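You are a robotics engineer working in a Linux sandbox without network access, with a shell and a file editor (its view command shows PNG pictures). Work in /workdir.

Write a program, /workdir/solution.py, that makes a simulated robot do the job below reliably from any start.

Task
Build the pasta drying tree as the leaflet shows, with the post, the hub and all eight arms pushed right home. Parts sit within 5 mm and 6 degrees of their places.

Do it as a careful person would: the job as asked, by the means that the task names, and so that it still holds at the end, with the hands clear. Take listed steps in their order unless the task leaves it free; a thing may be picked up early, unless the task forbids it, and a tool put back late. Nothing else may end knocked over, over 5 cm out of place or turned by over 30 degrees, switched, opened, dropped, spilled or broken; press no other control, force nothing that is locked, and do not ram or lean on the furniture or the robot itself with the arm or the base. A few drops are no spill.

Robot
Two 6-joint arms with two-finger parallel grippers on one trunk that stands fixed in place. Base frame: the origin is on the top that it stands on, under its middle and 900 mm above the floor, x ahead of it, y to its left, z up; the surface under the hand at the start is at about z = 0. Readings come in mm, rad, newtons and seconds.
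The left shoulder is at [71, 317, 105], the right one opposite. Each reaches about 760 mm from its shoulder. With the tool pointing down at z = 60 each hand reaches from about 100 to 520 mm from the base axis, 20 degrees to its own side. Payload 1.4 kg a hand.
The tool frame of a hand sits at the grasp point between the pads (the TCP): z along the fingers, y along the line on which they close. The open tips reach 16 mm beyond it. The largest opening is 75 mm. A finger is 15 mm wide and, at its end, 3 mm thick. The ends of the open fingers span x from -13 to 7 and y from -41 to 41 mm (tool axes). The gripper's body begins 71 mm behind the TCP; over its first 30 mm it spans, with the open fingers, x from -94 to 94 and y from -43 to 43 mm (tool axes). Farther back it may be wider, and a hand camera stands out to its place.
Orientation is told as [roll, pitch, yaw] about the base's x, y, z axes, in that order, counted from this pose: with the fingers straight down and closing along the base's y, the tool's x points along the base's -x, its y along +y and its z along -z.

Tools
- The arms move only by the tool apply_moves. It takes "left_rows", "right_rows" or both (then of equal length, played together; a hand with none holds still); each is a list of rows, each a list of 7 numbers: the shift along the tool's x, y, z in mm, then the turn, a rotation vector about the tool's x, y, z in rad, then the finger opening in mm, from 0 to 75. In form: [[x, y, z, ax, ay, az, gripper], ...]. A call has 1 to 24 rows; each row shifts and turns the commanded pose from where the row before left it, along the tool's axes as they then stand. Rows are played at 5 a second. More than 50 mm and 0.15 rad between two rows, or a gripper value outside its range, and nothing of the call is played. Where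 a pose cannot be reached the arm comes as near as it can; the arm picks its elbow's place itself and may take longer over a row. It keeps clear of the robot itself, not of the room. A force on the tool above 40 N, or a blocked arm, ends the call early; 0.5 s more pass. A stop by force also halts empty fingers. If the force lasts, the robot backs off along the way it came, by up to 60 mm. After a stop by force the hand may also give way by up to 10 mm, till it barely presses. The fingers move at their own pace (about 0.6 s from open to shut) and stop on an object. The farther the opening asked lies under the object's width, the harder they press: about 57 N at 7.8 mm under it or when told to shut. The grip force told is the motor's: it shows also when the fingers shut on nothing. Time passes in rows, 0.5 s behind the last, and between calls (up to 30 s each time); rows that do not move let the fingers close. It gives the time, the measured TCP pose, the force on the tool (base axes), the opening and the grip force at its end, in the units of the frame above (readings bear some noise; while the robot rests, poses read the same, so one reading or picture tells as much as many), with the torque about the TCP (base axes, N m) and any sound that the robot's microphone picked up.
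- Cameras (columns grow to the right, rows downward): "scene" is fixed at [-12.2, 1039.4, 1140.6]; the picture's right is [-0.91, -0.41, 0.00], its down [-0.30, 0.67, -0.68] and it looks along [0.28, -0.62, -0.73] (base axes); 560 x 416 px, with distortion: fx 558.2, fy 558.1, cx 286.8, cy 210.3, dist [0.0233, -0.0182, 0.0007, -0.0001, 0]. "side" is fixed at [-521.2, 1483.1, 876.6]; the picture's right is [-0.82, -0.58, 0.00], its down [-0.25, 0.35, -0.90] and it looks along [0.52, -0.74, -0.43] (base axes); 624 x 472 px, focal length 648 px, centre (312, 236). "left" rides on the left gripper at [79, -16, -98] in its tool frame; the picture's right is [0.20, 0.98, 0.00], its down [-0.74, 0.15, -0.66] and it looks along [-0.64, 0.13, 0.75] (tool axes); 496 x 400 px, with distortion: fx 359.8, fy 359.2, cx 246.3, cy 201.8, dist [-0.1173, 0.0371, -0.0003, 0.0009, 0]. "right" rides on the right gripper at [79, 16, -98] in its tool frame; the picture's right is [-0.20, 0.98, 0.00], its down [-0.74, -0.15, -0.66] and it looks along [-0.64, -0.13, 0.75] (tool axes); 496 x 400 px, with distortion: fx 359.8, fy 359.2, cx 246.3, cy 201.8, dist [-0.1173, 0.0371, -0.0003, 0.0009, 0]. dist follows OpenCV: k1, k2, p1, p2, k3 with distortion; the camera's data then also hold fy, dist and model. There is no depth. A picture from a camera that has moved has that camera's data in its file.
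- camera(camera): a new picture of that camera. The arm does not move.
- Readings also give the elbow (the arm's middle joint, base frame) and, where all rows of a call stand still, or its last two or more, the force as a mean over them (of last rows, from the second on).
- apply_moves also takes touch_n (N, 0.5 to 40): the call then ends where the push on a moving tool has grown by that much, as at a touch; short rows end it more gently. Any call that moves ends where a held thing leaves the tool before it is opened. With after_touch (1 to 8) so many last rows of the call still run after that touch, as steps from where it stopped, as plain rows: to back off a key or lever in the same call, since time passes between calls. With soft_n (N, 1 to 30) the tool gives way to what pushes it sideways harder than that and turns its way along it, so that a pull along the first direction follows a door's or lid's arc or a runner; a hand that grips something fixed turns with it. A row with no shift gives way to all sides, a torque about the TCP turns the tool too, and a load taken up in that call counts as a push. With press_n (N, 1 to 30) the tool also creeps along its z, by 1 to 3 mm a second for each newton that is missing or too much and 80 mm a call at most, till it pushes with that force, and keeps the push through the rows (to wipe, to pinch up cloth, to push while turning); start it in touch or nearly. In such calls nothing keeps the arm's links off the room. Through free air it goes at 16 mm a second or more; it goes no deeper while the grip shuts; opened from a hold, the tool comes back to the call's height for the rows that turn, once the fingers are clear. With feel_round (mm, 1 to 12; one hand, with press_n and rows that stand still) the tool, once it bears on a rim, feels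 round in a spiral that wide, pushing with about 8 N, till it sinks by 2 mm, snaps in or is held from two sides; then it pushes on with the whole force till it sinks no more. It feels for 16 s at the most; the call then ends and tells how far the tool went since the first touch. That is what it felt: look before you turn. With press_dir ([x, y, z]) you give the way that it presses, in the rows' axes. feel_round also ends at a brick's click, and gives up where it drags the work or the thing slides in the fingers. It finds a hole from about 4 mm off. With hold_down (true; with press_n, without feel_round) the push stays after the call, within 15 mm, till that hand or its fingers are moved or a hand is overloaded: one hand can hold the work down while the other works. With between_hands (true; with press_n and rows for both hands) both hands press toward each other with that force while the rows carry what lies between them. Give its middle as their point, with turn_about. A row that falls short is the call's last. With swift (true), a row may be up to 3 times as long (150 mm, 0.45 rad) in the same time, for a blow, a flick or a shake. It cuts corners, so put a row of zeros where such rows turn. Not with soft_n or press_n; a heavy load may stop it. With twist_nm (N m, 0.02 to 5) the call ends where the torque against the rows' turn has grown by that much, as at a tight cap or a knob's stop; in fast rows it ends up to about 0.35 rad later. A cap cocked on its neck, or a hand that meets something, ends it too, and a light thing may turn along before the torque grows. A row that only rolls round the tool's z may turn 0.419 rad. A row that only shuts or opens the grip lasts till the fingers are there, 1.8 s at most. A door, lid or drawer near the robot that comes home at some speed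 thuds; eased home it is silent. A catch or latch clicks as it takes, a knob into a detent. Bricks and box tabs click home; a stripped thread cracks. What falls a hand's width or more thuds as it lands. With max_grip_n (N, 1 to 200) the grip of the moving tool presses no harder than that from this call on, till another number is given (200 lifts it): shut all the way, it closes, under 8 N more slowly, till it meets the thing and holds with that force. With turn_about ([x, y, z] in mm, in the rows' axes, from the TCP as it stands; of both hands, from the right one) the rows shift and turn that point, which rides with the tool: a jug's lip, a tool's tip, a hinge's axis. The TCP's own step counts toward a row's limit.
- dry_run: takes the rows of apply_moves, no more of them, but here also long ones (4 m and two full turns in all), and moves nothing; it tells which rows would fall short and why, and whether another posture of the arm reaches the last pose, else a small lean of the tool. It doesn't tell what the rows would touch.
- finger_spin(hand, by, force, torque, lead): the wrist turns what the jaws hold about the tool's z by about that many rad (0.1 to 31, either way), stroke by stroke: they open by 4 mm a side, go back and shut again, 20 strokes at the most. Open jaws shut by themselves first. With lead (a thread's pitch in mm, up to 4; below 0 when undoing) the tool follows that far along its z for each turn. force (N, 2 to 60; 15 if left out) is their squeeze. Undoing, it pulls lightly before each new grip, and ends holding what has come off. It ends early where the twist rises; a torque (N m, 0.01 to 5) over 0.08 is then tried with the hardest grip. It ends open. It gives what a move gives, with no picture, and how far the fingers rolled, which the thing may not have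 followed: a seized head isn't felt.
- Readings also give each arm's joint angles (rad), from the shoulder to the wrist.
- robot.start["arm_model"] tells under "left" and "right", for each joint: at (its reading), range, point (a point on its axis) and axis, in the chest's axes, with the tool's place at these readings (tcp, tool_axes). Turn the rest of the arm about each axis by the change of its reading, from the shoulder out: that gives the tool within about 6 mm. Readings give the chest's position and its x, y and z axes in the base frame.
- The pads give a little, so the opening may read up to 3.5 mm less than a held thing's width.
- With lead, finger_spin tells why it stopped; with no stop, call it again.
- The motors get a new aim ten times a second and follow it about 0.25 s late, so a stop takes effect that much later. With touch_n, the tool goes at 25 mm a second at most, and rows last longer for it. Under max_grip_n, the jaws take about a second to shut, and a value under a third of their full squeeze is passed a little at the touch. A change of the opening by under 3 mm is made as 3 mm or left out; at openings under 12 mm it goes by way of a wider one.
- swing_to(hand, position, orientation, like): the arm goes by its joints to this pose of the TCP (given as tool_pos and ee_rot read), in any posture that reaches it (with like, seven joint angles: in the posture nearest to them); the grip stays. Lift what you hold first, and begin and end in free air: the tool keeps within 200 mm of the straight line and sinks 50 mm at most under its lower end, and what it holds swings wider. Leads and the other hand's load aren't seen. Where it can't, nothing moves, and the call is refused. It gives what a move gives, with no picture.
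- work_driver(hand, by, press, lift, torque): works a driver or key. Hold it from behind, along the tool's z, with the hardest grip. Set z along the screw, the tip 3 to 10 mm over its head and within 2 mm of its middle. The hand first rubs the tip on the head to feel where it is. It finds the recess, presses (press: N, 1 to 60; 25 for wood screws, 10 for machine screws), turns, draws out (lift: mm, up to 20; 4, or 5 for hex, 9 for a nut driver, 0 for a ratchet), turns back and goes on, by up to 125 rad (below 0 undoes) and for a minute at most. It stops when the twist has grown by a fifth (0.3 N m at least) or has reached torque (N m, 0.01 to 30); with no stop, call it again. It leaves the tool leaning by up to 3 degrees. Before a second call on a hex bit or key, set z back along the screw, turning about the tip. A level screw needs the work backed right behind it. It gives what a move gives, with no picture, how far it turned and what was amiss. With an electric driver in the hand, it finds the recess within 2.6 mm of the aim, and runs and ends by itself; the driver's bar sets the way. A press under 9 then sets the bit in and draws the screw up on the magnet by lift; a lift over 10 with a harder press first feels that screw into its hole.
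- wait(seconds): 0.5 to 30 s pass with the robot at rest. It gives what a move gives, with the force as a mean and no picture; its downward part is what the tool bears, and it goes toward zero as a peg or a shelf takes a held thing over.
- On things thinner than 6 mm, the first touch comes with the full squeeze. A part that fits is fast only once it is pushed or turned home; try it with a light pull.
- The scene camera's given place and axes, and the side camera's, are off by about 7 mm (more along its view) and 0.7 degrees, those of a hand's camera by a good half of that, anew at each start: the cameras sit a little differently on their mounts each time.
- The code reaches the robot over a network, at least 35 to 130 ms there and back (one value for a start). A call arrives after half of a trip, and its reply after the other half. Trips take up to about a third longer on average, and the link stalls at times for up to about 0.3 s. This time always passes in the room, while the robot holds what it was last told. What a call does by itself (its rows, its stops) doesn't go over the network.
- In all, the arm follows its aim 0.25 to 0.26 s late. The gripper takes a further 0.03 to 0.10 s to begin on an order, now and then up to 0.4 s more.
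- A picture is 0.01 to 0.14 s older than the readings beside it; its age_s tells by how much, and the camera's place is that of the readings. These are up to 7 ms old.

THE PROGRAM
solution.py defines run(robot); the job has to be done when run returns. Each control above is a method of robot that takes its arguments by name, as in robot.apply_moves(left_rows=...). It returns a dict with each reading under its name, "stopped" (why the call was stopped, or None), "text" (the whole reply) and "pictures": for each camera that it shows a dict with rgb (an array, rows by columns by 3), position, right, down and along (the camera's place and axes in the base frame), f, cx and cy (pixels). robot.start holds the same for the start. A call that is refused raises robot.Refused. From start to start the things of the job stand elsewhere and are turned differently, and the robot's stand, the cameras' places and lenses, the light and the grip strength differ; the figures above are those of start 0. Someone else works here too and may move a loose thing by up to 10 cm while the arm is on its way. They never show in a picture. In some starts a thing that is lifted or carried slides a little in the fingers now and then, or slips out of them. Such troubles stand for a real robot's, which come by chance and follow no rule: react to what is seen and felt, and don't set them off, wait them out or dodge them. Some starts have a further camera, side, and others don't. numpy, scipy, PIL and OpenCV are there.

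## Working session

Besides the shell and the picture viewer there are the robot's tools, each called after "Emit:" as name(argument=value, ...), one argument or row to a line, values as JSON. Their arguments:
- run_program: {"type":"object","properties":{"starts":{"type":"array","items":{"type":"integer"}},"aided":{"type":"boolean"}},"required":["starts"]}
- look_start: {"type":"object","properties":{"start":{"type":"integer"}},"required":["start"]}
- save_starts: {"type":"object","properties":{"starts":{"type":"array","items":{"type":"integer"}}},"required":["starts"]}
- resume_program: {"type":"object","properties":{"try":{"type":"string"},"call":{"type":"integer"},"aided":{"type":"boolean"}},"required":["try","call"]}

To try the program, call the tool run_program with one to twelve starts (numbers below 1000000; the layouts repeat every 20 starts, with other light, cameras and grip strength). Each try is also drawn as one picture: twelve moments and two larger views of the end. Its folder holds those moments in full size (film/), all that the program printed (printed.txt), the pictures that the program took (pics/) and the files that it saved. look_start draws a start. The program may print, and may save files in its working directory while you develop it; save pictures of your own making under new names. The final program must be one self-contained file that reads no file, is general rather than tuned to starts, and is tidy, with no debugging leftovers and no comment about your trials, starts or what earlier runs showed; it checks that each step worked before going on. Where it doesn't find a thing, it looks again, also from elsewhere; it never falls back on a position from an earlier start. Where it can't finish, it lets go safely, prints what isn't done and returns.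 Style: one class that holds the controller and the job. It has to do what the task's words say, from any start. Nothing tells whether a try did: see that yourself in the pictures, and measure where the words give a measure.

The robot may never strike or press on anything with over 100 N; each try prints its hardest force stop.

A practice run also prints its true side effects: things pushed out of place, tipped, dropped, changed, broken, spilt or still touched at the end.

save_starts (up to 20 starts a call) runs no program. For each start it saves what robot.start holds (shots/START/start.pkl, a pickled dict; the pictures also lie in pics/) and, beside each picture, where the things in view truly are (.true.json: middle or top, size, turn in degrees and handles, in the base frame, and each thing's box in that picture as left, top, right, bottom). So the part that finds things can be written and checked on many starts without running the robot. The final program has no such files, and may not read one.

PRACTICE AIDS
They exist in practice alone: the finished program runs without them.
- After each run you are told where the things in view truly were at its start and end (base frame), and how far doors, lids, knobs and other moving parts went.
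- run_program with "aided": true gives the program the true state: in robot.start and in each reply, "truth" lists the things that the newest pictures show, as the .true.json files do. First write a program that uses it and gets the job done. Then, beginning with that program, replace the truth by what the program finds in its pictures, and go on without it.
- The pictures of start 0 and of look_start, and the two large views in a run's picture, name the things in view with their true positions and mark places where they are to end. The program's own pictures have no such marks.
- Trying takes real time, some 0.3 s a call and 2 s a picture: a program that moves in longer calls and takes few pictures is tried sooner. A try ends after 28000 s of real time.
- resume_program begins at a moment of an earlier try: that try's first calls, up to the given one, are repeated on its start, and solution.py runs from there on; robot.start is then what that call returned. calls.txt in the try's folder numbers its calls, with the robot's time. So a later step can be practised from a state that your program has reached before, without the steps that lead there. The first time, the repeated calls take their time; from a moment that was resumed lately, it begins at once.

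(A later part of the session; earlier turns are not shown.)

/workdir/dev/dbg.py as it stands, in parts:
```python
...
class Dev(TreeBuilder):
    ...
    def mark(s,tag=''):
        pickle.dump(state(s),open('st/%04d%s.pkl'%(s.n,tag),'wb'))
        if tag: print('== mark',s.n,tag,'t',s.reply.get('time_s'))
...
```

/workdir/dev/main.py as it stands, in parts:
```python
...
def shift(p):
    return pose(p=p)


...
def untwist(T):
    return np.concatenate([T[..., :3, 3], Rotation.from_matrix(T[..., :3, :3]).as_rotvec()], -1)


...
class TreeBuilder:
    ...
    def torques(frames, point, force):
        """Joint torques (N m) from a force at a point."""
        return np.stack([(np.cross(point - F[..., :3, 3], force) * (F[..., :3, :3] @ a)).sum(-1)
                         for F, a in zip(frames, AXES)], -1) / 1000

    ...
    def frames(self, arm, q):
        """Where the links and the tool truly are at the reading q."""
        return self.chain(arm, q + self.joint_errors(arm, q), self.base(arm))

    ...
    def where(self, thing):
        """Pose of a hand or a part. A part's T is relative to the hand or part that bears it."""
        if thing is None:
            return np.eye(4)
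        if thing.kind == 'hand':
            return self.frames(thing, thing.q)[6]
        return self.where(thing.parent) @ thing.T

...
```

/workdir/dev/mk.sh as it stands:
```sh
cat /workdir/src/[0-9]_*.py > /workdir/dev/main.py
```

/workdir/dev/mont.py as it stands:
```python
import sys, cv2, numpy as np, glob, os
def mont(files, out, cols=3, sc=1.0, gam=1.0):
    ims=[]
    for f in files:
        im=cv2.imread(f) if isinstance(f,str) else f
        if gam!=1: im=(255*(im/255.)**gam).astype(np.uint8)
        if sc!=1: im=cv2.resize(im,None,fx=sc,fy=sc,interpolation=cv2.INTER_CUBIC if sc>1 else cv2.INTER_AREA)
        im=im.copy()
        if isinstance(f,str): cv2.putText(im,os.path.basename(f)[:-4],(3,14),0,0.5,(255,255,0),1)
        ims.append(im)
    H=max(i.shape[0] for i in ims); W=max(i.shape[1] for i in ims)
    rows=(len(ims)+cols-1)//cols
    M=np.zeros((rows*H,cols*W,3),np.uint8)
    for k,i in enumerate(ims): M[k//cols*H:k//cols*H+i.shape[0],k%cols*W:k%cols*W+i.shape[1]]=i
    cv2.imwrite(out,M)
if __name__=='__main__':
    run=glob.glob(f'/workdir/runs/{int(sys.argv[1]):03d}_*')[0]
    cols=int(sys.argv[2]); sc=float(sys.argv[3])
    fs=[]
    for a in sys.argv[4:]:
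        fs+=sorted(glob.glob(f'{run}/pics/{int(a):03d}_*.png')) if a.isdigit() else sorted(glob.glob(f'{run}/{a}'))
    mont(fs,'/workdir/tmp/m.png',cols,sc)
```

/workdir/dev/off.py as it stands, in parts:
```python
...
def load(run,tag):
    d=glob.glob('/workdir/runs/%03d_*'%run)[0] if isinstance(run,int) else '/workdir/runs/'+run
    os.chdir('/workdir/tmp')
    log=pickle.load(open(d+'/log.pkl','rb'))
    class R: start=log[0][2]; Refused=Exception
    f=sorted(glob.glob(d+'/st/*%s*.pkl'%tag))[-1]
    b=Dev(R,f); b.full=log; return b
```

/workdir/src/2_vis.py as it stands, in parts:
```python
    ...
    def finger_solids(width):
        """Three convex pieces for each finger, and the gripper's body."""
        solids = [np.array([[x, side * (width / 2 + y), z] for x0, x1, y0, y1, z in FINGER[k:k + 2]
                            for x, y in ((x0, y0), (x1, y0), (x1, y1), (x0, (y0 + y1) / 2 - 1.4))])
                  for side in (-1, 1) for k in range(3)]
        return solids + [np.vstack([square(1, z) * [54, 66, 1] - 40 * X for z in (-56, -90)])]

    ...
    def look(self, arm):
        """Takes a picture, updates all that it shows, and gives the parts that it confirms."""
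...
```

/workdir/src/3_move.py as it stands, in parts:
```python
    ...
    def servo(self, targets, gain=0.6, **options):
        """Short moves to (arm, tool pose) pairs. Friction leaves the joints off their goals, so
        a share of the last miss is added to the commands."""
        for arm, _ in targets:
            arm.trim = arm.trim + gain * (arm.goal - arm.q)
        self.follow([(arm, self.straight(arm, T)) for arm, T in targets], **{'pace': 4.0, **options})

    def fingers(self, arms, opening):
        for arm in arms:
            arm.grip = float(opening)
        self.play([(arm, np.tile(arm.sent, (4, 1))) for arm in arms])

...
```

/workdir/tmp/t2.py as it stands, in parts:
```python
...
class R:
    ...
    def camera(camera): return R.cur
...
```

Emit:
run_program(
  starts=[1],
  aided=true,
)

```text
start 1: the program ran to its end; ended at 96 s after 48 calls; force stops 0; side effects: drier post is still touched; picture: runs/012_start1/film.png
truly, at the start (base frame, mm): drying tree post middle [360.0, 20.0, 20.0], turned -90.0 degrees; drying tree hub middle [485.0, 276.0, 38.0], turned 10.0 degrees; drying arm middle [420.0, 394.0, 24.0], turned -90.0 degrees; drying arm middle [420.0, 438.0, 24.0], turned -90.0 degrees; drying arm middle [420.0, 482.0, 24.0], turned -90.0 degrees; drying arm middle [420.0, 526.0, 24.0], turned -90.0 degrees; drying arm middle [420.0, -56.0, 24.0], turned -90.0 degrees; drying arm middle [420.0, -100.0, 24.0], turned -90.0 degrees; drying arm middle [420.0, -144.0, 24.0], turned -90.0 degrees; drying arm middle [420.0, -188.0, 24.0], turned -90.0 degrees; green pastry board middle [365.0, 170.0, 12.0], turned -90.0 degrees; drying tree foot middle [325.0, 170.0, 21.0], turned -90.0 degrees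; pasta dough piece middle [320.0, -410.0, 8.0], turned 100.0 degrees; drying tree leaflet middle [640.0, 250.0, 133.0], turned -90.0 degrees; salad spinner lid middle [658.0, -270.0, 143.0], turned to -0.0 degrees (shut 0.0, open 100.0); spinner basket middle [660.0, -270.0, 57.0], turned to 0.0 degrees (shut 0.0, open 360.0)
truly, at the end (base frame, mm): drying tree post middle [325.0, 169.0, 167.0], turned -2.0 degrees; drying tree hub middle [485.0, 276.0, 38.0], turned 10.0 degrees; drying arm middle [420.0, 394.0, 24.0], turned -90.0 degrees; drying arm middle [420.0, 438.0, 24.0], turned -90.0 degrees; drying arm middle [420.0, 482.0, 24.0], turned -90.0 degrees; drying arm middle [420.0, 526.0, 24.0], turned -90.0 degrees; drying arm middle [420.0, -56.0, 24.0], turned -90.0 degrees; drying arm middle [420.0, -100.0, 24.0], turned -90.0 degrees; drying arm middle [420.0, -144.0, 24.0], turned -90.0 degrees; drying arm middle [420.0, -188.0, 24.0], turned -90.0 degrees; drying tree foot middle [325.0, 170.0, 21.0], turned -90.0 degrees; green pastry board middle [365.0, 170.0, 12.0], turned -90.0 degrees; drying tree leaflet middle [640.0, 250.0, 133.0], turned -90.0 degrees; washed lettuce heart middle [688.0, -13.0, 16.0], turned 102.0 degrees
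truly, parts that move: salad spinner lid turns from 0 (shut) to 100 (open) degrees: -0 at the start, -0 to -0 on the way, -0 at the end; spinner basket turns from 0 (shut) to 360 (open) degrees: 0 at the start, 0 to 0 on the way, 0 at the end; salad spinner crank turns from 0 (shut) to 360 (open) degrees: 0 at the start, 0 to 0 on the way, 0 at the end
 r   0.8s
look 36 l foot0:1.8 post1:3.1 rod7:2.0  0.9s
== mark 36 above t 82.5
[-2.52 -5.32 27.66 -1.06  0.83  1.17]
[-0.07 -1.   25.37 -0.26  0.14  0.12]
look 38 l foot0:0.0 post1:1.6 rod7:0.2  1.0s
look 39 r post1:0.1  0.6s
[-2.76  0.26 26.21 -0.08  0.85  0.41]
[ 0.89  1.17 26.13  0.14 -0.12  0.17]
look 41 l foot0:0.0 post1:0.6 rod7:0.1  0.8s
look 42 r post1:0.0  0.7s
[-0.04  1.19 26.34  0.16  0.02  0.45]
[ 0.9  -0.12 28.96  0.   -0.03  0.28]
look 44 l foot0:0.0 post1:0.4 rod7:0.2  0.8s
look 45 r post1:0.0  0.7s
[ 0.36  0.36 29.17  0.09  0.09  0.38]
[ 0.53  0.02 27.07 -0.04 -0.24 -0.3 ]
look 47 l foot0:0.0 post1:0.5 rod7:0.4  0.9s
look 48 r post1:0.0  0.7s
[ 0.46 -0.16 27.58 -0.09 -0.18 -0.94]
== mark 48 aligned t 94.2
   foot 0 [334.88 166.12   7.69] z [ 0. -0.  1.] x [ 1.   -0.02 -0.  ] sd [1.33 1.61 0.48 0.13 0.14 0.76]
   post 1 [334.98 165.84 171.26] z [0. 0. 1.] x [-0.03 -1.    0.  ] sd [1.73 1.39 2.36 0.17 0.43 0.56]
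   hub 2 [496.51 270.73   8.26] z [0. 0. 1.] x [ 0.99  0.15 -0.  ] sd [1.11 1.26 0.83 0.28 0.33 0.6 ]
   rod 3 [433.88 480.23  23.44] z [-1.    0.01  0.01] x [-0.01  0.02 -1.  ] sd [1.16 1.47 2.09 0.51 0.4  1.94]
   rod 4 [434.48 525.05  23.3 ] z [-1.    0.01  0.  ] x [-0. -0. -1.] sd [1.29 1.55 2.41 0.57 0.52 1.98]
   rod 5 [432.76 391.7   22.95] z [ 1.   -0.01 -0.  ] x [-0.  0. -1.] sd [0.94 1.4  1.54 0.47 0.28 1.96]
   rod 6 [433.23 435.91  23.24] z [ 1.   -0.01 -0.  ] x [-0.    0.01 -1.  ] sd [1.02 1.42 1.8  0.49 0.35 1.95]
   rod 7 [427.69 -60.7   25.55] z [-1.    0.01  0.01] x [-0.01 -0.   -1.  ] sd [0.78 1.31 2.68 0.45 0.26 1.9 ]
   rod 8 [ 426.95 -104.64   25.72] z [-1.    0.01  0.  ] x [-0. -0. -1.] sd [0.89 1.33 3.02 0.47 0.29 1.79]
   rod 9 [ 426.69 -148.58   25.75] z [-1.    0.01  0.  ] x [-0.   -0.01 -1.  ] sd [1.03 1.36 3.34 0.49 0.35 1.92]
   rod 10 [ 426.09 -192.32   26.72] z [-1.    0.02  0.02] x [-0.02  0.01 -1.  ] sd [1.63 1.5  3.74 0.67 1.02 1.94]
   left [[-0.93, -0.74, -0.75, -3.3, 0.29, -0.4], [0.0, 0.04, 0.03, 0.45, 0.7, 0.32], [0.0, -0.01, -0.01, 0.06, 0.14, 0.07], [-0.04, -0.03, -0.03, 0.01, -0.01, -0.05], [-0.04, -0.02, -0.02, 0.01, -0.11, -0.0]] [-4.3   0.72 -0.21 -0.19  0.3  -0.14  0.02 -2.21 -5.06  0.33  0.44  0.09 -0.02]
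   right [[-0.56, -0.64, 0.01, 0.37, -0.25, -2.56], [0.0, 0.06, 0.08, 0.41, 0.87, 0.36], [0.0, -0.01, 0.0, 0.1, 0.24, 0.11], [-0.11, -0.03, -0.02, -0.02, 0.08, -0.06], [0.07, -0.0, -0.03, -0.08, 0.01, 0.03]] [ 8.55  2.11  0.73 -0.15 -0.14 -0.15 -4.72  0.74 -9.13  0.01 -0.2   0.18  0.06]
```

```bash
cd /workdir && grep -v '^   ' runs/012_start1/printed.txt | sed -n 9,22p; python dev/mont.py 12 3 0.65 'ov/002[5-9].jpg' 'ov/003[0-4].jpg' 'ov/0047.jpg'
```

```text
== mark 21 survey t 50.7
plan 1 2 3 [5.87] 21.71191116598539
look 24 r foot0:2.6 post1:2.3 rod7:2.7 rod8:3.1 rod9:2.7  0.7s
look 26 r foot0:0.6 post1:0.4 rod7:0.5 rod8:0.5 rod9:0.5  1.0s
grasp miss [ 0.45 -0.11  0.43  0.    0.   -0.  ]
width 23.6 53.1
look 31 r foot0:1.0 post1:0.3 rod7:1.0 rod8:0.9 rod9:0.9 rod10:0.9  1.0s
== mark 31 picked t 68.8
look 33 r   0.8s
look 36 l foot0:1.8 post1:3.1 rod7:2.0  0.9s
== mark 36 above t 82.5
[-2.52 -5.32 27.66 -1.06  0.83  1.17]
[-0.07 -1.   25.37 -0.26  0.14  0.12]
look 38 l foot0:0.0 post1:1.6 rod7:0.2  1.0s
```

View /workdir/tmp/m.png

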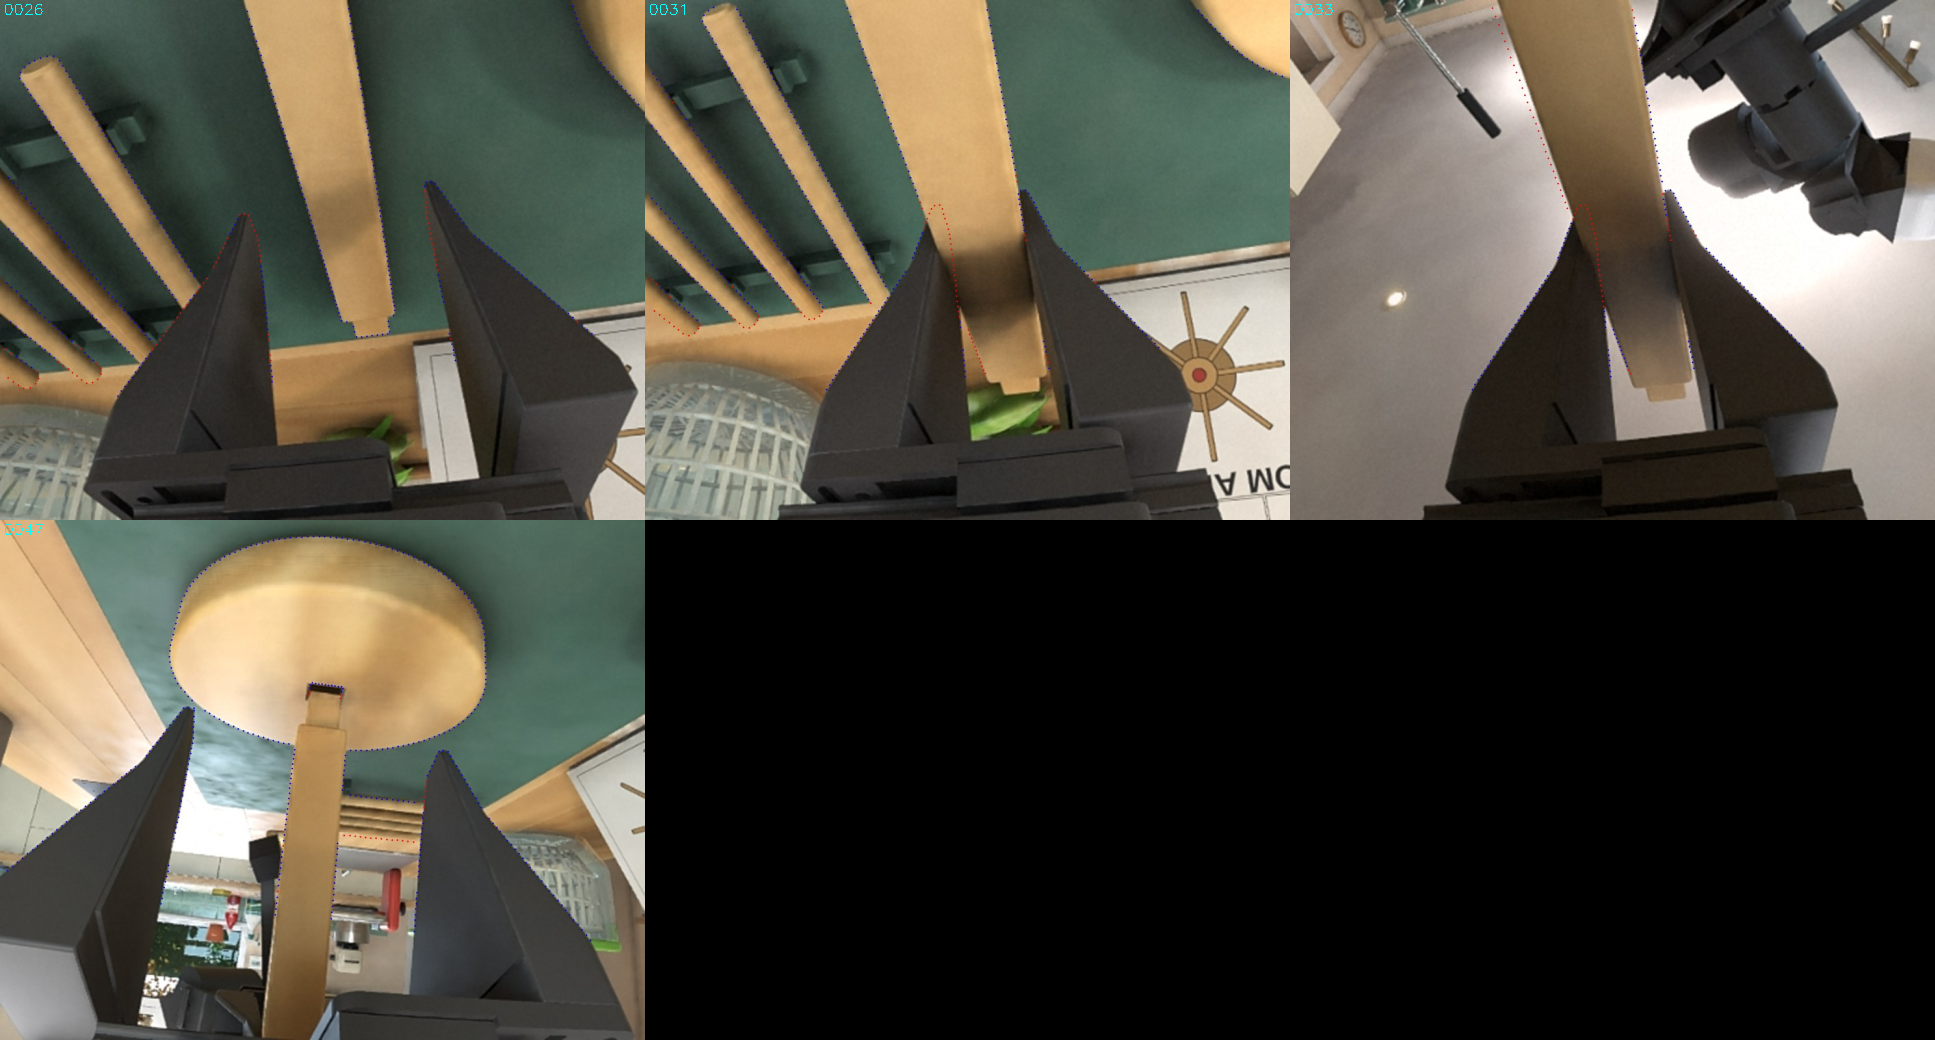

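```bash
cd /workdir && export OMP_NUM_THREADS=1 && sed -i 's/for z in (-56, -90)/for z in (-66, -90)/' src/2_vis.py && sh dev/mk.sh && cat >> dev/dbg.py <<'E'
def tru(b,names=('post','hub','foot')):
    r=b.robot.log[-1][2]; out=[]
    t=r.get('truth') or []
    if isinstance(t,dict): t=t.get('things',t)
    for x in t:
        if any(x['name'].endswith(n) for n in names): out.append((x['name'].split()[-1],x['centre'],x.get('yaw'),x.get('tilt')))
    return out
def resume(robot,box,run,tag):
    import glob
    b=Dev(robot,sorted(glob.glob('/workdir/runs/%s/st/*%s.pkl'%(run if '_' in str(run) else '%03d_*'%run,tag)))[-1]); box.append(b); return b
DEG=np.array([1,1,1,57.3,57.3,57.3])
E
cat > solution.py <<'E'
import sys; sys.path.insert(0,'/workdir/dev')
from dbg import *
@guard
def run(robot,box):
    b=resume(robot,box,12,'aligned')
    arm,part,seat=b.right,b.post,b.seat
    tool=lambda out: b.where(b.foot)@seat@shift(out*Z)@inv(part.T)
    miss=lambda: untwist(inv(b.where(b.foot)@seat@shift(-130*Z))@b.where(part)@shift(-130*Z))*DEG
    def show(tag):
        r=b.reply; s=(tag,miss(),'F',r['right_contact_force'],'w',arm.width); b.look(b.left); print(*s,tru(b,('post','foot')))
    for out in range(24,0,-3):
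        b.servo([(arm,tool(out))],gain=0); show(out)
    b.mark('in')
    for f in (3,6,10,14,18,22,26,30):
        arm.load=b.torques(b.frames(arm,arm.goal),b.where(part)[:3,3],f*Z)
        b.servo([(arm,tool(4))],gain=0,rest=2); show('f%d'%f)
    b.mark('pressed')
E
```

```text
(no output)
```

Emit:
resume_program(
  try="012_start1",
  call=48,
  aided=true,
)

```text
start 1: the program ran to its end; ended at 135 s after 32 calls; force stops 0; side effects: drier post is still touched; picture: runs/013_start1/film.png
truly, at the start (base frame, mm): drying tree post middle [360.0, 20.0, 20.0], turned -90.0 degrees; drying tree hub middle [485.0, 276.0, 38.0], turned 10.0 degrees; drying arm middle [420.0, 394.0, 24.0], turned -90.0 degrees; drying arm middle [420.0, 438.0, 24.0], turned -90.0 degrees; drying arm middle [420.0, 482.0, 24.0], turned -90.0 degrees; drying arm middle [420.0, 526.0, 24.0], turned -90.0 degrees; drying arm middle [420.0, -56.0, 24.0], turned -90.0 degrees; drying arm middle [420.0, -100.0, 24.0], turned -90.0 degrees; drying arm middle [420.0, -144.0, 24.0], turned -90.0 degrees; drying arm middle [420.0, -188.0, 24.0], turned -90.0 degrees; green pastry board middle [365.0, 170.0, 12.0], turned -90.0 degrees; drying tree foot middle [325.0, 170.0, 21.0], turned -90.0 degrees; pasta dough piece middle [320.0, -410.0, 8.0], turned 100.0 degrees; drying tree leaflet middle [640.0, 250.0, 133.0], turned -90.0 degrees; salad spinner lid middle [658.0, -270.0, 143.0], turned to -0.0 degrees (shut 0.0, open 100.0); spinner basket middle [660.0, -270.0, 57.0], turned to 0.0 degrees (shut 0.0, open 360.0)
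truly, at the end (base frame, mm): drying tree post middle [324.0, 168.0, 144.0], turned -1.0 degrees; drying tree hub middle [485.0, 276.0, 38.0], turned 9.0 degrees; drying arm middle [420.0, 394.0, 24.0], turned -90.0 degrees; drying arm middle [420.0, 438.0, 24.0], turned -90.0 degrees; drying arm middle [420.0, 482.0, 24.0], turned -90.0 degrees; drying arm middle [420.0, 526.0, 24.0], turned -90.0 degrees; drying arm middle [420.0, -56.0, 24.0], turned -90.0 degrees; drying arm middle [420.0, -100.0, 24.0], turned -90.0 degrees; drying arm middle [420.0, -144.0, 24.0], turned -90.0 degrees; drying arm middle [420.0, -188.0, 24.0], turned -90.0 degrees; drying tree foot middle [325.0, 170.0, 21.0], turned -90.0 degrees; green pastry board middle [365.0, 170.0, 12.0], turned -90.0 degrees; drying tree leaflet middle [640.0, 250.0, 133.0], turned -90.0 degrees; washed lettuce heart middle [688.0, -13.0, 16.0], turned 102.0 degrees
truly, parts that move: salad spinner lid turns from 0 (shut) to 100 (open) degrees: -0 at the start, -0 to -0 on the way, -0 at the end; spinner basket turns from 0 (shut) to 360 (open) degrees: 0 at the start, 0 to 0 on the way, 0 at the end; salad spinner crank turns from 0 (shut) to 360 (open) degrees: 0 at the start, 0 to 0 on the way, 0 at the end
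, 180), ('foot', [325.0, 170.0, 21.0], -90.0, 0)]
look 58 l foot0:0.0 post1:0.3 rod7:0.0  0.9s
12 [-0.52 -0.48 10.96  0.06 -0.2  -0.32] F [-1.7, 0.1, -0.1] w 23.4 [('post', [325.0, 170.0, 150.0], -1.0, 180), ('foot', [325.0, 170.0, 21.0], -90.0, 0)]
look 60 l foot0:0.0 post1:0.1 rod7:0.1  0.9s
9 [-0.71 -0.11  9.37  0.09 -0.21 -0.37] F [0.4, -0.1, -0.5] w 23.4 [('post', [325.0, 170.0, 149.0], -1.0, 180), ('foot', [325.0, 170.0, 21.0], -90.0, 0)]
look 62 l foot0:0.0 post1:0.1 rod7:0.1  0.7s
6 [-0.47  0.06  6.78  0.12 -0.23 -0.55] F [-0.7, 0.8, -0.3] w 23.4 [('post', [325.0, 170.0, 146.0], -1.0, 180), ('foot', [325.0, 170.0, 21.0], -90.0, 0)]
look 64 l foot0:0.0 post1:0.1 rod7:0.0  1.0s
3 [-0.72  0.22  5.08  0.19 -0.16 -0.49] F [-0.9, -0.5, 1.3] w 23.4 [('post', [325.0, 169.0, 144.0], -1.0, 180), ('foot', [325.0, 170.0, 21.0], -90.0, 0)]
== mark 64 in t 111.4
look 66 l foot0:0.0 post1:1.0 rod7:0.0  0.6s
f3 [-1.86  1.15  6.77  0.5   0.28 -0.3 ] F [-2.5, -1.0, 2.3] w 23.4 [('post', [325.0, 169.0, 144.0], -1.0, 180), ('foot', [325.0, 170.0, 21.0], -90.0, 0)]
look 68 l foot0:0.0 post1:0.8 rod7:0.0  1.0s
f6 [-2.42  0.95  6.57  0.5   0.4  -0.2 ] F [-1.0, -1.3, 5.8] w 23.4 [('post', [325.0, 169.0, 144.0], -1.0, 180), ('foot', [325.0, 170.0, 21.0], -90.0, 0)]
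look 70 l foot0:0.0 post1:0.6 rod7:0.1  0.8s
f10 [-4.04  0.22  6.81  0.49  0.85  0.11] F [-1.2, -1.3, 9.1] w 23.4 [('post', [325.0, 169.0, 144.0], -1.0, 179), ('foot', [325.0, 170.0, 21.0], -90.0, 0)]
look 72 l foot0:0.0 post1:0.3 rod7:0.0  0.9s
f14 [-3.25  0.17  6.    0.41  0.94 -0.03] F [0.7, -0.5, 13.3] w 23.4 [('post', [325.0, 168.0, 144.0], -1.0, 179), ('foot', [325.0, 170.0, 21.0], -90.0, 0)]
look 74 l foot0:0.0 post1:1.1 rod7:0.0  1.0s
f18 [-3.37  0.45  5.77  0.46  1.01 -0.07] F [-0.2, 0.1, 16.1] w 23.4 [('post', [325.0, 168.0, 144.0], -1.0, 179), ('foot', [325.0, 170.0, 21.0], -90.0, 0)]
look 76 l foot0:0.0 post1:1.1 rod7:0.1  0.8s
f22 [-1.99 -0.44  2.34  0.2   0.68 -0.09] F [-0.7, 0.2, 18.6] w 23.4 [('post', [325.0, 169.0, 144.0], -1.0, 179), ('foot', [325.0, 170.0, 21.0], -90.0, 0)]
look 78 l foot0:0.0 post1:0.7 rod7:0.1  0.8s
f26 [-2.61  0.27  2.47  0.19  0.81 -0.31] F [1.0, 1.4, 19.4] w 23.4 [('post', [325.0, 168.0, 144.0], -1.0, 179), ('foot', [325.0, 170.0, 21.0], -90.0, 0)]
look 80 l foot0:0.0 post1:1.2 rod7:0.2  0.9s
f30 [-1.36  0.86 -0.66  0.2   0.5  -0.65] F [0.7, 0.8, 23.4] w 23.4 [('post', [324.0, 168.0, 144.0], -1.0, 179), ('foot', [325.0, 170.0, 21.0], -90.0, 0)]
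== mark 80 pressed t 134.9
```

```bash
cd /workdir && head -14 runs/013_start1/printed.txt; python - <<'E'
import pickle
log=pickle.load(open('runs/013_start1/log.pkl','rb'))
print(log[-2][2]['text'][:1800]); print(log[-1][2]['truth'])
for n,kw,r in log:
    if any(w in r.get('text','').lower() for w in ('click','sound','heard','thud','snap')): print(r['text'])
E
python dev/mont.py 13 2 1 'ov/0064.jpg' 'ov/0080.jpg'
```

```text
look 50 l foot0:0.1 post1:0.3 rod7:0.1  0.7s
24 [ 1.08 -1.79 24.62 -0.11 -0.43 -0.3 ] F [0.1, -2.0, -0.1] w 23.4 [('post', [324.0, 169.0, 164.0], -2.0, 180), ('foot', [325.0, 170.0, 21.0], -90.0, 0)]
look 52 l foot0:0.1 post1:0.3 rod7:0.1  0.7s
21 [-0.04 -0.63 21.69  0.01 -0.26 -0.02] F [-0.5, 0.6, 1.1] w 23.4 [('post', [325.0, 170.0, 161.0], -2.0, 180), ('foot', [325.0, 170.0, 21.0], -90.0, 0)]
look 54 l foot0:0.1 post1:0.9 rod7:0.3  1.0s
18 [-0.66  0.64 20.07  0.31  0.16 -0.37] F [0.1, 0.4, 1.5] w 23.4 [('post', [324.0, 169.0, 160.0], -2.0, 180), ('foot', [325.0, 170.0, 21.0], -90.0, 0)]
look 56 l foot0:0.0 post1:0.2 rod7:0.1  0.9s
15 [-0.8  -0.32 16.77  0.14  0.02 -0.61] F [0.0, -0.9, 0.7] w 23.4 [('post', [325.0, 169.0, 156.0], -2.0, 180), ('foot', [325.0, 170.0, 21.0], -90.0, 0)]
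look 58 l foot0:0.0 post1:0.3 rod7:0.0  0.9s
12 [-0.52 -0.48 10.96  0.06 -0.2  -0.32] F [-1.7, 0.1, -0.1] w 23.4 [('post', [325.0, 170.0, 150.0], -1.0, 180), ('foot', [325.0, 170.0, 21.0], -90.0, 0)]
look 60 l foot0:0.0 post1:0.1 rod7:0.1  0.9s
9 [-0.71 -0.11  9.37  0.09 -0.21 -0.37] F [0.4, -0.1, -0.5] w 23.4 [('post', [325.0, 170.0, 149.0], -1.0, 180), ('foot', [325.0, 170.0, 21.0], -90.0, 0)]
look 62 l foot0:0.0 post1:0.1 rod7:0.1  0.7s
6 [-0.47  0.06  6.78  0.12 -0.23 -0.55] F [-0.7, 0.8, -0.3] w 23.4 [('post', [325.0, 170.0, 146.0], -1.0, 180), ('foot', [325.0, 170.0, 21.0], -90.0, 0)]
time_s: 134.9
left_tool_pos: [320.7, 259.6, 108.5]
left_ee_rot: [-0.074, -0.576, -1.621]
left_contact_force: [-0.2, 0.2, -0.5]
left_mean force: [-0.2, -0.45, -0.03]
left_wrist_torque: [0.0, -0.02, 0.03]
left_gripper_width: 75.0
left_finger_force: 0.1
left_joint angles: [-0.045, 0.059, 0.0, 1.845, 1.384, 1.007, -1.73]
left_elbow: [96.1, 301.9, 369.0]
right_tool_pos: [316.9, 160.4, 169.3]
right_ee_rot: [2.634, -1.454, -1.076]
right_contact_force: [0.7, 0.8, 23.4]
right_mean force: [0.94, 1.63, 22.81]
right_wrist_torque: [0.08, 0.2, 0.02]
right_gripper_width: 23.4
right_finger_force: 53.0
right_joint angles: [0.846, 0.396, 0.0, 2.115, -1.075, 0.866, 0.145]
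right_elbow: [141.0, -209.0, 348.9]
right joints allow a turn about the tool's z of: [1.92, -2.094]
chest position: [0.2, -0.2, 105.3]
chest axes: [[1.0, 0.0, 0.0002], [0.0, 1.0, 0.0001], [-0.0002, -0.0001, 1.0]]
[{'name': 'drying tree post', 'centre': [324.0, 168.0, 144.0], 'size': [24.0, 24.0, 260.0], 'yaw': -1.0, 'tilt': 179, 'foot_top_z': [14.0, 274.0]}, {'name': 'drying tree hub', 'centre': [485.0, 276.0, 38.0], 'size': [78.0, 78.0, 60.0], 'yaw': 9.0, 'tilt': 0, 'foot_top_z': [8.0, 68.0]}, {'name': 'drying arm', 'centre': [420.0, 394.0, 24.0], 'size': [12.0, 12.0, 170.0], 'yaw': -90.0, 'tilt': 90, 'foot_top_z': [17.0, 31.0]}, {'name': 'drying arm', 'centre': [420.0, 438.0, 24.0], 'size': [12.0, 12.0, 170.0], 'yaw': -90.0, 'tilt': 90, 'foot_top_z': [17.0, 31.0]}, {'name': 'drying arm', 'centre': [420.0, 482.0, 24.0], 'size': [12.0, 12.0, 170.0], 'yaw': -90.0, 'tilt': 90, 'foot_top_z': [17.0, 31.0]}, {'name': 'drying arm', 'centre': [420.0, 526.0, 24.0], 'size': [12.0, 12.0, 170.0], 'yaw': -90.0, 'tilt': 90, 'foot_top_z': [17.0, 31.0]}, {'name': 'drying arm', 'centre': [420.0, -56.0, 24.0], 'size': [12.0, 12.0, 170.0], 'yaw': -90.0, 'tilt': 90, 'foot_top_z': [17.0, 31.0]}, {'name': 'drying arm', 'centre': [420.0, -100.0, 24.0], 'size': [12.0, 12.0, 170.0], 'yaw': -90.0, 'tilt': 90, 'foot_top_z': [17.0, 31.0]}, {'name': 'drying arm', 'centre': [420.0, -144.0, 24.0], 'size': [12.0, 12.0, 170.0], 'yaw': -90.0, 'tilt': 90, 'foot_top_z': [17.0, 31.0]}, {'name': 'drying arm', 'centre': [420.0, -188.0, 24.0], 'size': [12.0, 12.0, 170.0], 'yaw': -90.0, 'tilt': 90, 'foot_top_z': [17.0, 31.0]}, {'name': 'drying tree foot', 'centre': [325.0, 170.0, 21.0], 'size': [160.0, 160.0, 26.0], 'yaw': -90.0, 'tilt': 0, 'foot_top_z': [8.0, 34.0]}, {'name': 'green pastry board', 'centre': [365.0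, 170.0, 12.0], 'size': [780.0, 320.0, 23.0], 'yaw': -90.0, 'tilt': 0, 'foot_top_z': [0.0, 23.0]}, {'name': 'drying tree leaflet', 'centre': [640.0, 250.0, 133.0], 'size': [420.0, 193.0, 265.0], 'yaw': -90.0, 'tilt': 0, 'foot_top_z': [0.0, 265.0]}, {'name': 'washed lettuce heart', 'centre': [688.0, -13.0, 16.0], 'size': [85.0, 50.0, 40.0], 'yaw': 102.0, 'tilt': 17, 'foot_top_z': [-17.0, 49.0]}]
```

View /workdir/tmp/m.png

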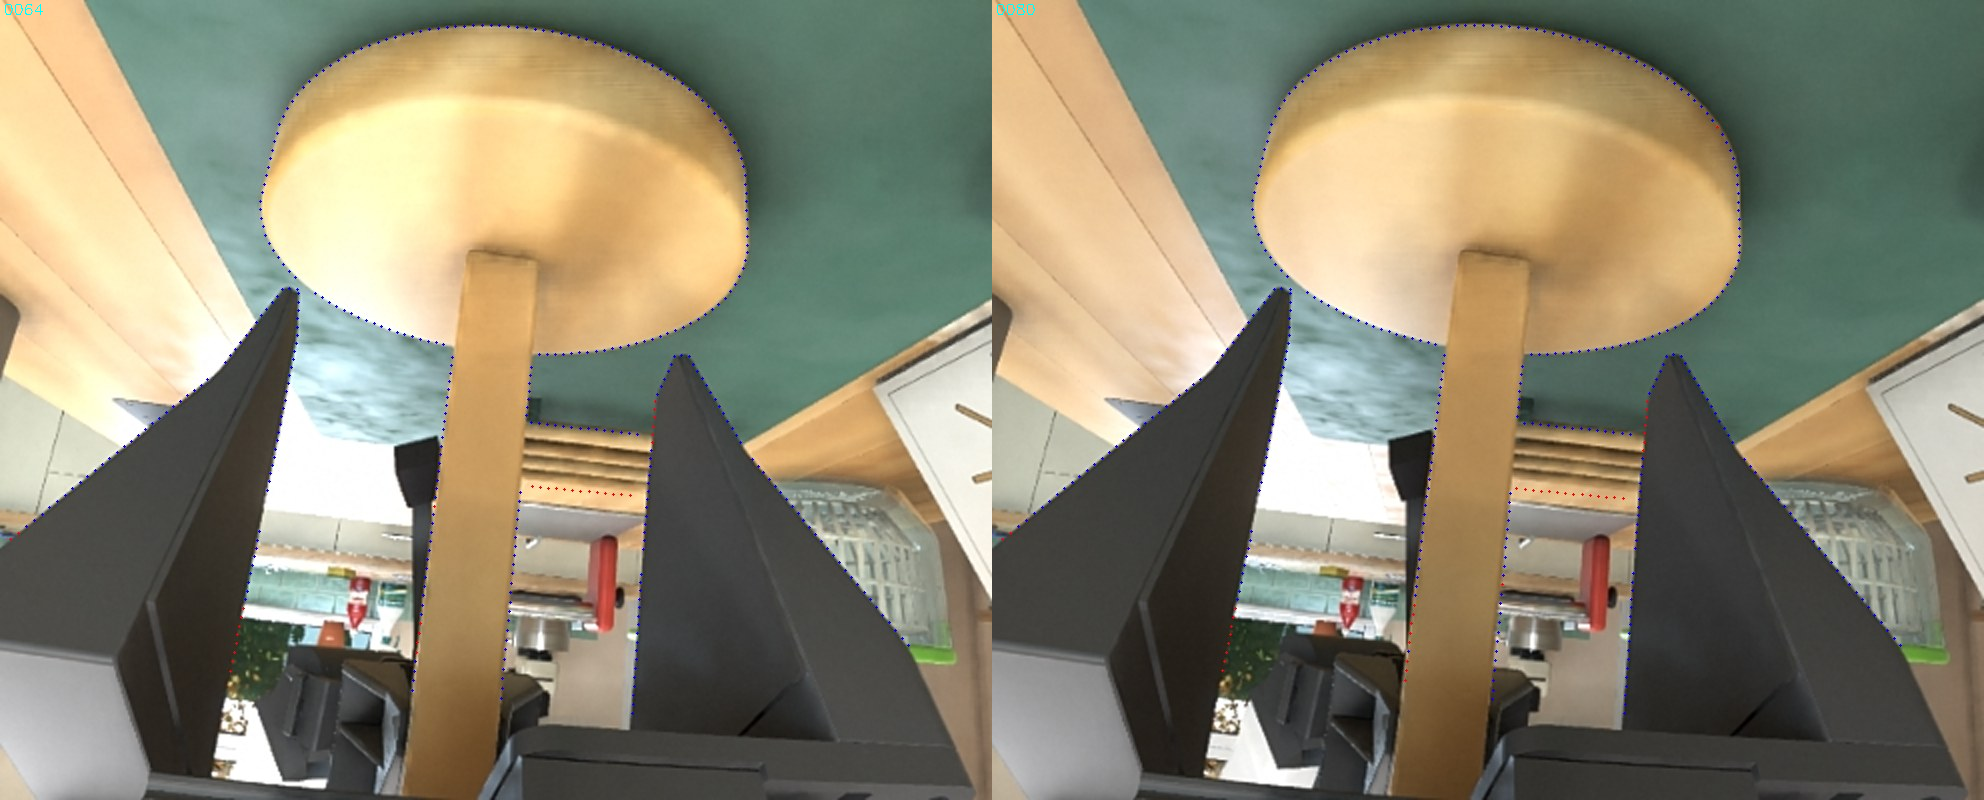

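```bash
cd /workdir && cat > solution.py <<'E'
import sys; sys.path.insert(0,'/workdir/dev')
from dbg import *
@guard
def run(robot,box):
    b=resume(robot,box,13,'pressed')
    arm,part,seat=b.right,b.post,b.seat
    def show(tag):
        r=b.reply; s=(tag,b.where(arm)[:3,3],'F',r['right_contact_force'],'w',arm.width); robot.camera(camera='left'); b.look(b.left); print(*s,tru(b,('post','foot')))
    arm.load=np.zeros(6); T=b.where(arm)
    for up in (0,3,6,9,12,0):
        b.servo([(arm,shift(up*Z)@T)],gain=0,rest=2); show(up)
    b.fingers([arm],55); show('open')
E
```

```text
(no output)
```

Emit:
resume_program(
  try="013_start1",
  call=80,
  aided=true,
)

```text
start 1: the program ran to its end; ended at 162 s after 22 calls; force stops 0; side effects: none; picture: runs/014_start1/film.png
truly, at the start (base frame, mm): drying tree post middle [360.0, 20.0, 20.0], turned -90.0 degrees; drying tree hub middle [485.0, 276.0, 38.0], turned 10.0 degrees; drying arm middle [420.0, 394.0, 24.0], turned -90.0 degrees; drying arm middle [420.0, 438.0, 24.0], turned -90.0 degrees; drying arm middle [420.0, 482.0, 24.0], turned -90.0 degrees; drying arm middle [420.0, 526.0, 24.0], turned -90.0 degrees; drying arm middle [420.0, -56.0, 24.0], turned -90.0 degrees; drying arm middle [420.0, -100.0, 24.0], turned -90.0 degrees; drying arm middle [420.0, -144.0, 24.0], turned -90.0 degrees; drying arm middle [420.0, -188.0, 24.0], turned -90.0 degrees; green pastry board middle [365.0, 170.0, 12.0], turned -90.0 degrees; drying tree foot middle [325.0, 170.0, 21.0], turned -90.0 degrees; pasta dough piece middle [320.0, -410.0, 8.0], turned 100.0 degrees; drying tree leaflet middle [640.0, 250.0, 133.0], turned -90.0 degrees; salad spinner lid middle [658.0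, -270.0, 143.0], turned to -0.0 degrees (shut 0.0, open 100.0); spinner basket middle [660.0, -270.0, 57.0], turned to 0.0 degrees (shut 0.0, open 360.0)
truly, at the end (base frame, mm): drying tree post middle [324.0, 168.0, 144.0], turned -1.0 degrees; drying tree hub middle [485.0, 276.0, 38.0], turned 9.0 degrees; drying arm middle [420.0, 394.0, 24.0], turned -90.0 degrees; drying arm middle [420.0, 438.0, 24.0], turned -90.0 degrees; drying arm middle [420.0, 482.0, 24.0], turned -90.0 degrees; drying arm middle [420.0, 526.0, 24.0], turned -90.0 degrees; drying arm middle [420.0, -56.0, 24.0], turned -90.0 degrees; drying arm middle [420.0, -100.0, 24.0], turned -90.0 degrees; drying arm middle [420.0, -144.0, 24.0], turned -90.0 degrees; drying arm middle [420.0, -188.0, 24.0], turned -90.0 degrees; drying tree foot middle [324.0, 168.0, 21.0], turned -91.0 degrees; green pastry board middle [365.0, 170.0, 12.0], turned -90.0 degrees; drying tree leaflet middle [640.0, 250.0, 133.0], turned -90.0 degrees; washed lettuce heart middle [688.0, -13.0, 16.0], turned 102.0 degrees
truly, parts that move: salad spinner lid turns from 0 (shut) to 100 (open) degrees: -0 at the start, -0 to -0 on the way, -0 at the end; spinner basket turns from 0 (shut) to 360 (open) degrees: 0 at the start, 0 to 0 on the way, 0 at the end
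look 83 l foot0:0.1 post1:0.4 rod7:0.2  0.9s
0 [330.05 162.41 182.61] F [-0.5, -1.2, 5.9] w 23.4 [('post', [323.0, 169.0, 144.0], -1.0, 179), ('foot', [325.0, 170.0, 21.0], -90.0, 0)]
look 85 l foot0:0.1 post1:0.2 rod7:0.1  0.9s
3 [329.83 162.94 183.35] F [0.2, -0.3, 1.6] w 23.4 [('post', [323.0, 169.0, 144.0], -1.0, 179), ('foot', [325.0, 170.0, 21.0], -90.0, 0)]
look 87 l foot0:0.1 post1:0.3 rod7:0.1  1.0s
6 [329.6  162.99 183.18] F [1.9, 2.5, -0.6] w 23.4 [('post', [324.0, 169.0, 144.0], -1.0, 179), ('foot', [325.0, 169.0, 21.0], -90.0, 0)]
look 89 l post1:0.5 rod7:0.0 LOST ['foot 0'] 2.5s
9 [329.29 162.33 183.82] F [0.7, 2.0, -1.2] w 23.4 [('post', [323.0, 168.0, 144.0], -1.0, 179), ('foot', [324.0, 166.0, 21.0], -91.0, 0)]
look 91 l post1:0.3 rod7:0.0  2.0s
12 [329.9  161.8  183.93] F [1.1, 0.7, -1.7] w 23.4 [('post', [323.0, 167.0, 144.0], -1.0, 179), ('foot', [323.0, 165.0, 21.0], -91.0, 0)]
look 93 l post1:0.4 rod7:0.0  2.0s
0 [329.58 162.47 182.37] F [-0.8, -1.6, 5.5] w 23.4 [('post', [323.0, 168.0, 144.0], -1.0, 179), ('foot', [324.0, 168.0, 21.0], -91.0, 0)]
look 95 l rod7:0.0  2.5s
open [329.29 162.55 177.1 ] F [-0.4, 0.2, 1.3] w 55.5 [('post', [324.0, 168.0, 144.0], -1.0, 180), ('foot', [324.0, 168.0, 21.0], -91.0, 0)]
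```

```bash
cd /workdir && cat > solution.py <<'E'
import sys; sys.path.insert(0,'/workdir/dev')
from dbg import *
@guard
def run(robot,box):
    b=resume(robot,box,13,'in')
    arm,part,seat=b.right,b.post,b.seat
    def show(tag):
        r=b.reply; print(tag,b.where(arm)[:3,3],'F',r.get('right_mean force'))
    T=b.where(arm); show('start')
    for f in (0,2,4,6,8,10,13,16,20):
        arm.load=b.torques(b.frames(arm,arm.goal),b.where(part)[:3,3],f*Z)
        b.servo([(arm,T)],gain=0,rest=3); show('push %d'%f)
        arm.load=np.zeros(6)
        b.servo([(arm,shift(8*Z)@T)],gain=0,rest=3); show('  pull')
        b.servo([(arm,T)],gain=0,rest=3)
E
```

```text
(no output)
```

Emit:
resume_program(
  try="013_start1",
  call=64,
  aided=true,
)

```text
start 1: the program ran to its end; ended at 189 s after 29 calls; force stops 0; side effects: drier post is still touched; picture: runs/015_start1/film.png
truly, at the start (base frame, mm): drying tree post middle [360.0, 20.0, 20.0], turned -90.0 degrees; drying tree hub middle [485.0, 276.0, 38.0], turned 10.0 degrees; drying arm middle [420.0, 394.0, 24.0], turned -90.0 degrees; drying arm middle [420.0, 438.0, 24.0], turned -90.0 degrees; drying arm middle [420.0, 482.0, 24.0], turned -90.0 degrees; drying arm middle [420.0, 526.0, 24.0], turned -90.0 degrees; drying arm middle [420.0, -56.0, 24.0], turned -90.0 degrees; drying arm middle [420.0, -100.0, 24.0], turned -90.0 degrees; drying arm middle [420.0, -144.0, 24.0], turned -90.0 degrees; drying arm middle [420.0, -188.0, 24.0], turned -90.0 degrees; green pastry board middle [365.0, 170.0, 12.0], turned -90.0 degrees; drying tree foot middle [325.0, 170.0, 21.0], turned -90.0 degrees; pasta dough piece middle [320.0, -410.0, 8.0], turned 100.0 degrees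; drying tree leaflet middle [640.0, 250.0, 133.0], turned -90.0 degrees; salad spinner lid middle [658.0, -270.0, 143.0], turned to -0.0 degrees (shut 0.0, open 100.0); spinner basket middle [660.0, -270.0, 57.0], turned to 0.0 degrees (shut 0.0, open 360.0)
truly, at the end (base frame, mm): drying tree post middle [325.0, 170.0, 146.0], turned -2.0 degrees; drying tree hub middle [485.0, 276.0, 38.0], turned 9.0 degrees; drying arm middle [420.0, 394.0, 24.0], turned -90.0 degrees; drying arm middle [420.0, 438.0, 24.0], turned -90.0 degrees; drying arm middle [420.0, 482.0, 24.0], turned -90.0 degrees; drying arm middle [420.0, 526.0, 24.0], turned -90.0 degrees; drying arm middle [420.0, -56.0, 24.0], turned -90.0 degrees; drying arm middle [420.0, -100.0, 24.0], turned -90.0 degrees; drying arm middle [420.0, -144.0, 24.0], turned -90.0 degrees; drying arm middle [420.0, -188.0, 24.0], turned -90.0 degrees; drying tree foot middle [324.0, 166.0, 21.0], turned -92.0 degrees; green pastry board middle [365.0, 170.0, 12.0], turned -90.0 degrees; drying tree leaflet middle [640.0, 250.0, 133.0], turned -90.0 degrees; washed lettuce heart middle [688.0, -13.0, 16.0], turned 102.0 degrees
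truly, parts that move: salad spinner lid turns from 0 (shut) to 100 (open) degrees: -0 at the start, -0 to -0 on the way, -0 at the end; spinner basket turns from 0 (shut) to 360 (open) degrees: 0 at the start, 0 to 0 on the way, 0 at the end
start [334.48 161.37 183.88] F None
push 0 [334.63 161.38 184.5 ] F [1.05, 0.04, -1.03]
  pull [334.24 162.23 190.54] F [-0.27, -0.93, -2.21]
push 2 [334.18 161.9  185.  ] F [-0.21, -1.06, 2.54]
  pull [334.49 162.77 187.68] F [0.13, -0.03, -3.13]
push 4 [334.06 162.27 185.97] F [-1.8, -1.72, 2.77]
  pull [333.64 161.57 189.78] F [0.18, 0.39, -2.45]
push 6 [334.58 162.13 186.78] F [-0.96, -1.65, 6.22]
  pull [334.15 161.77 189.81] F [-0.08, 0.13, -2.8]
push 8 [333.71 161.71 188.23] F [-0.25, -1.36, 8.4]
  pull [334.86 161.77 189.43] F [0.42, -0.29, -3.29]
push 10 [334.06 162.79 189.1 ] F [1.5, -0.97, 9.54]
  pull [333.67 162.89 189.29] F [-0.19, -0.47, -2.65]
push 13 [333.9  162.36 188.9 ] F [0.09, -0.15, 12.28]
  pull [333.98 161.34 188.26] F [-1.01, -0.93, -2.38]
push 16 [333.7  162.42 190.37] F [-0.78, -2.64, 15.69]
  pull [333.78 162.02 188.21] F [-1.02, -1.14, -0.8]
push 20 [333.58 161.84 189.5 ] F [-1.44, -2.06, 18.45]
  pull [334.38 162.2  188.55] F [-0.13, 0.29, -2.08]
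```

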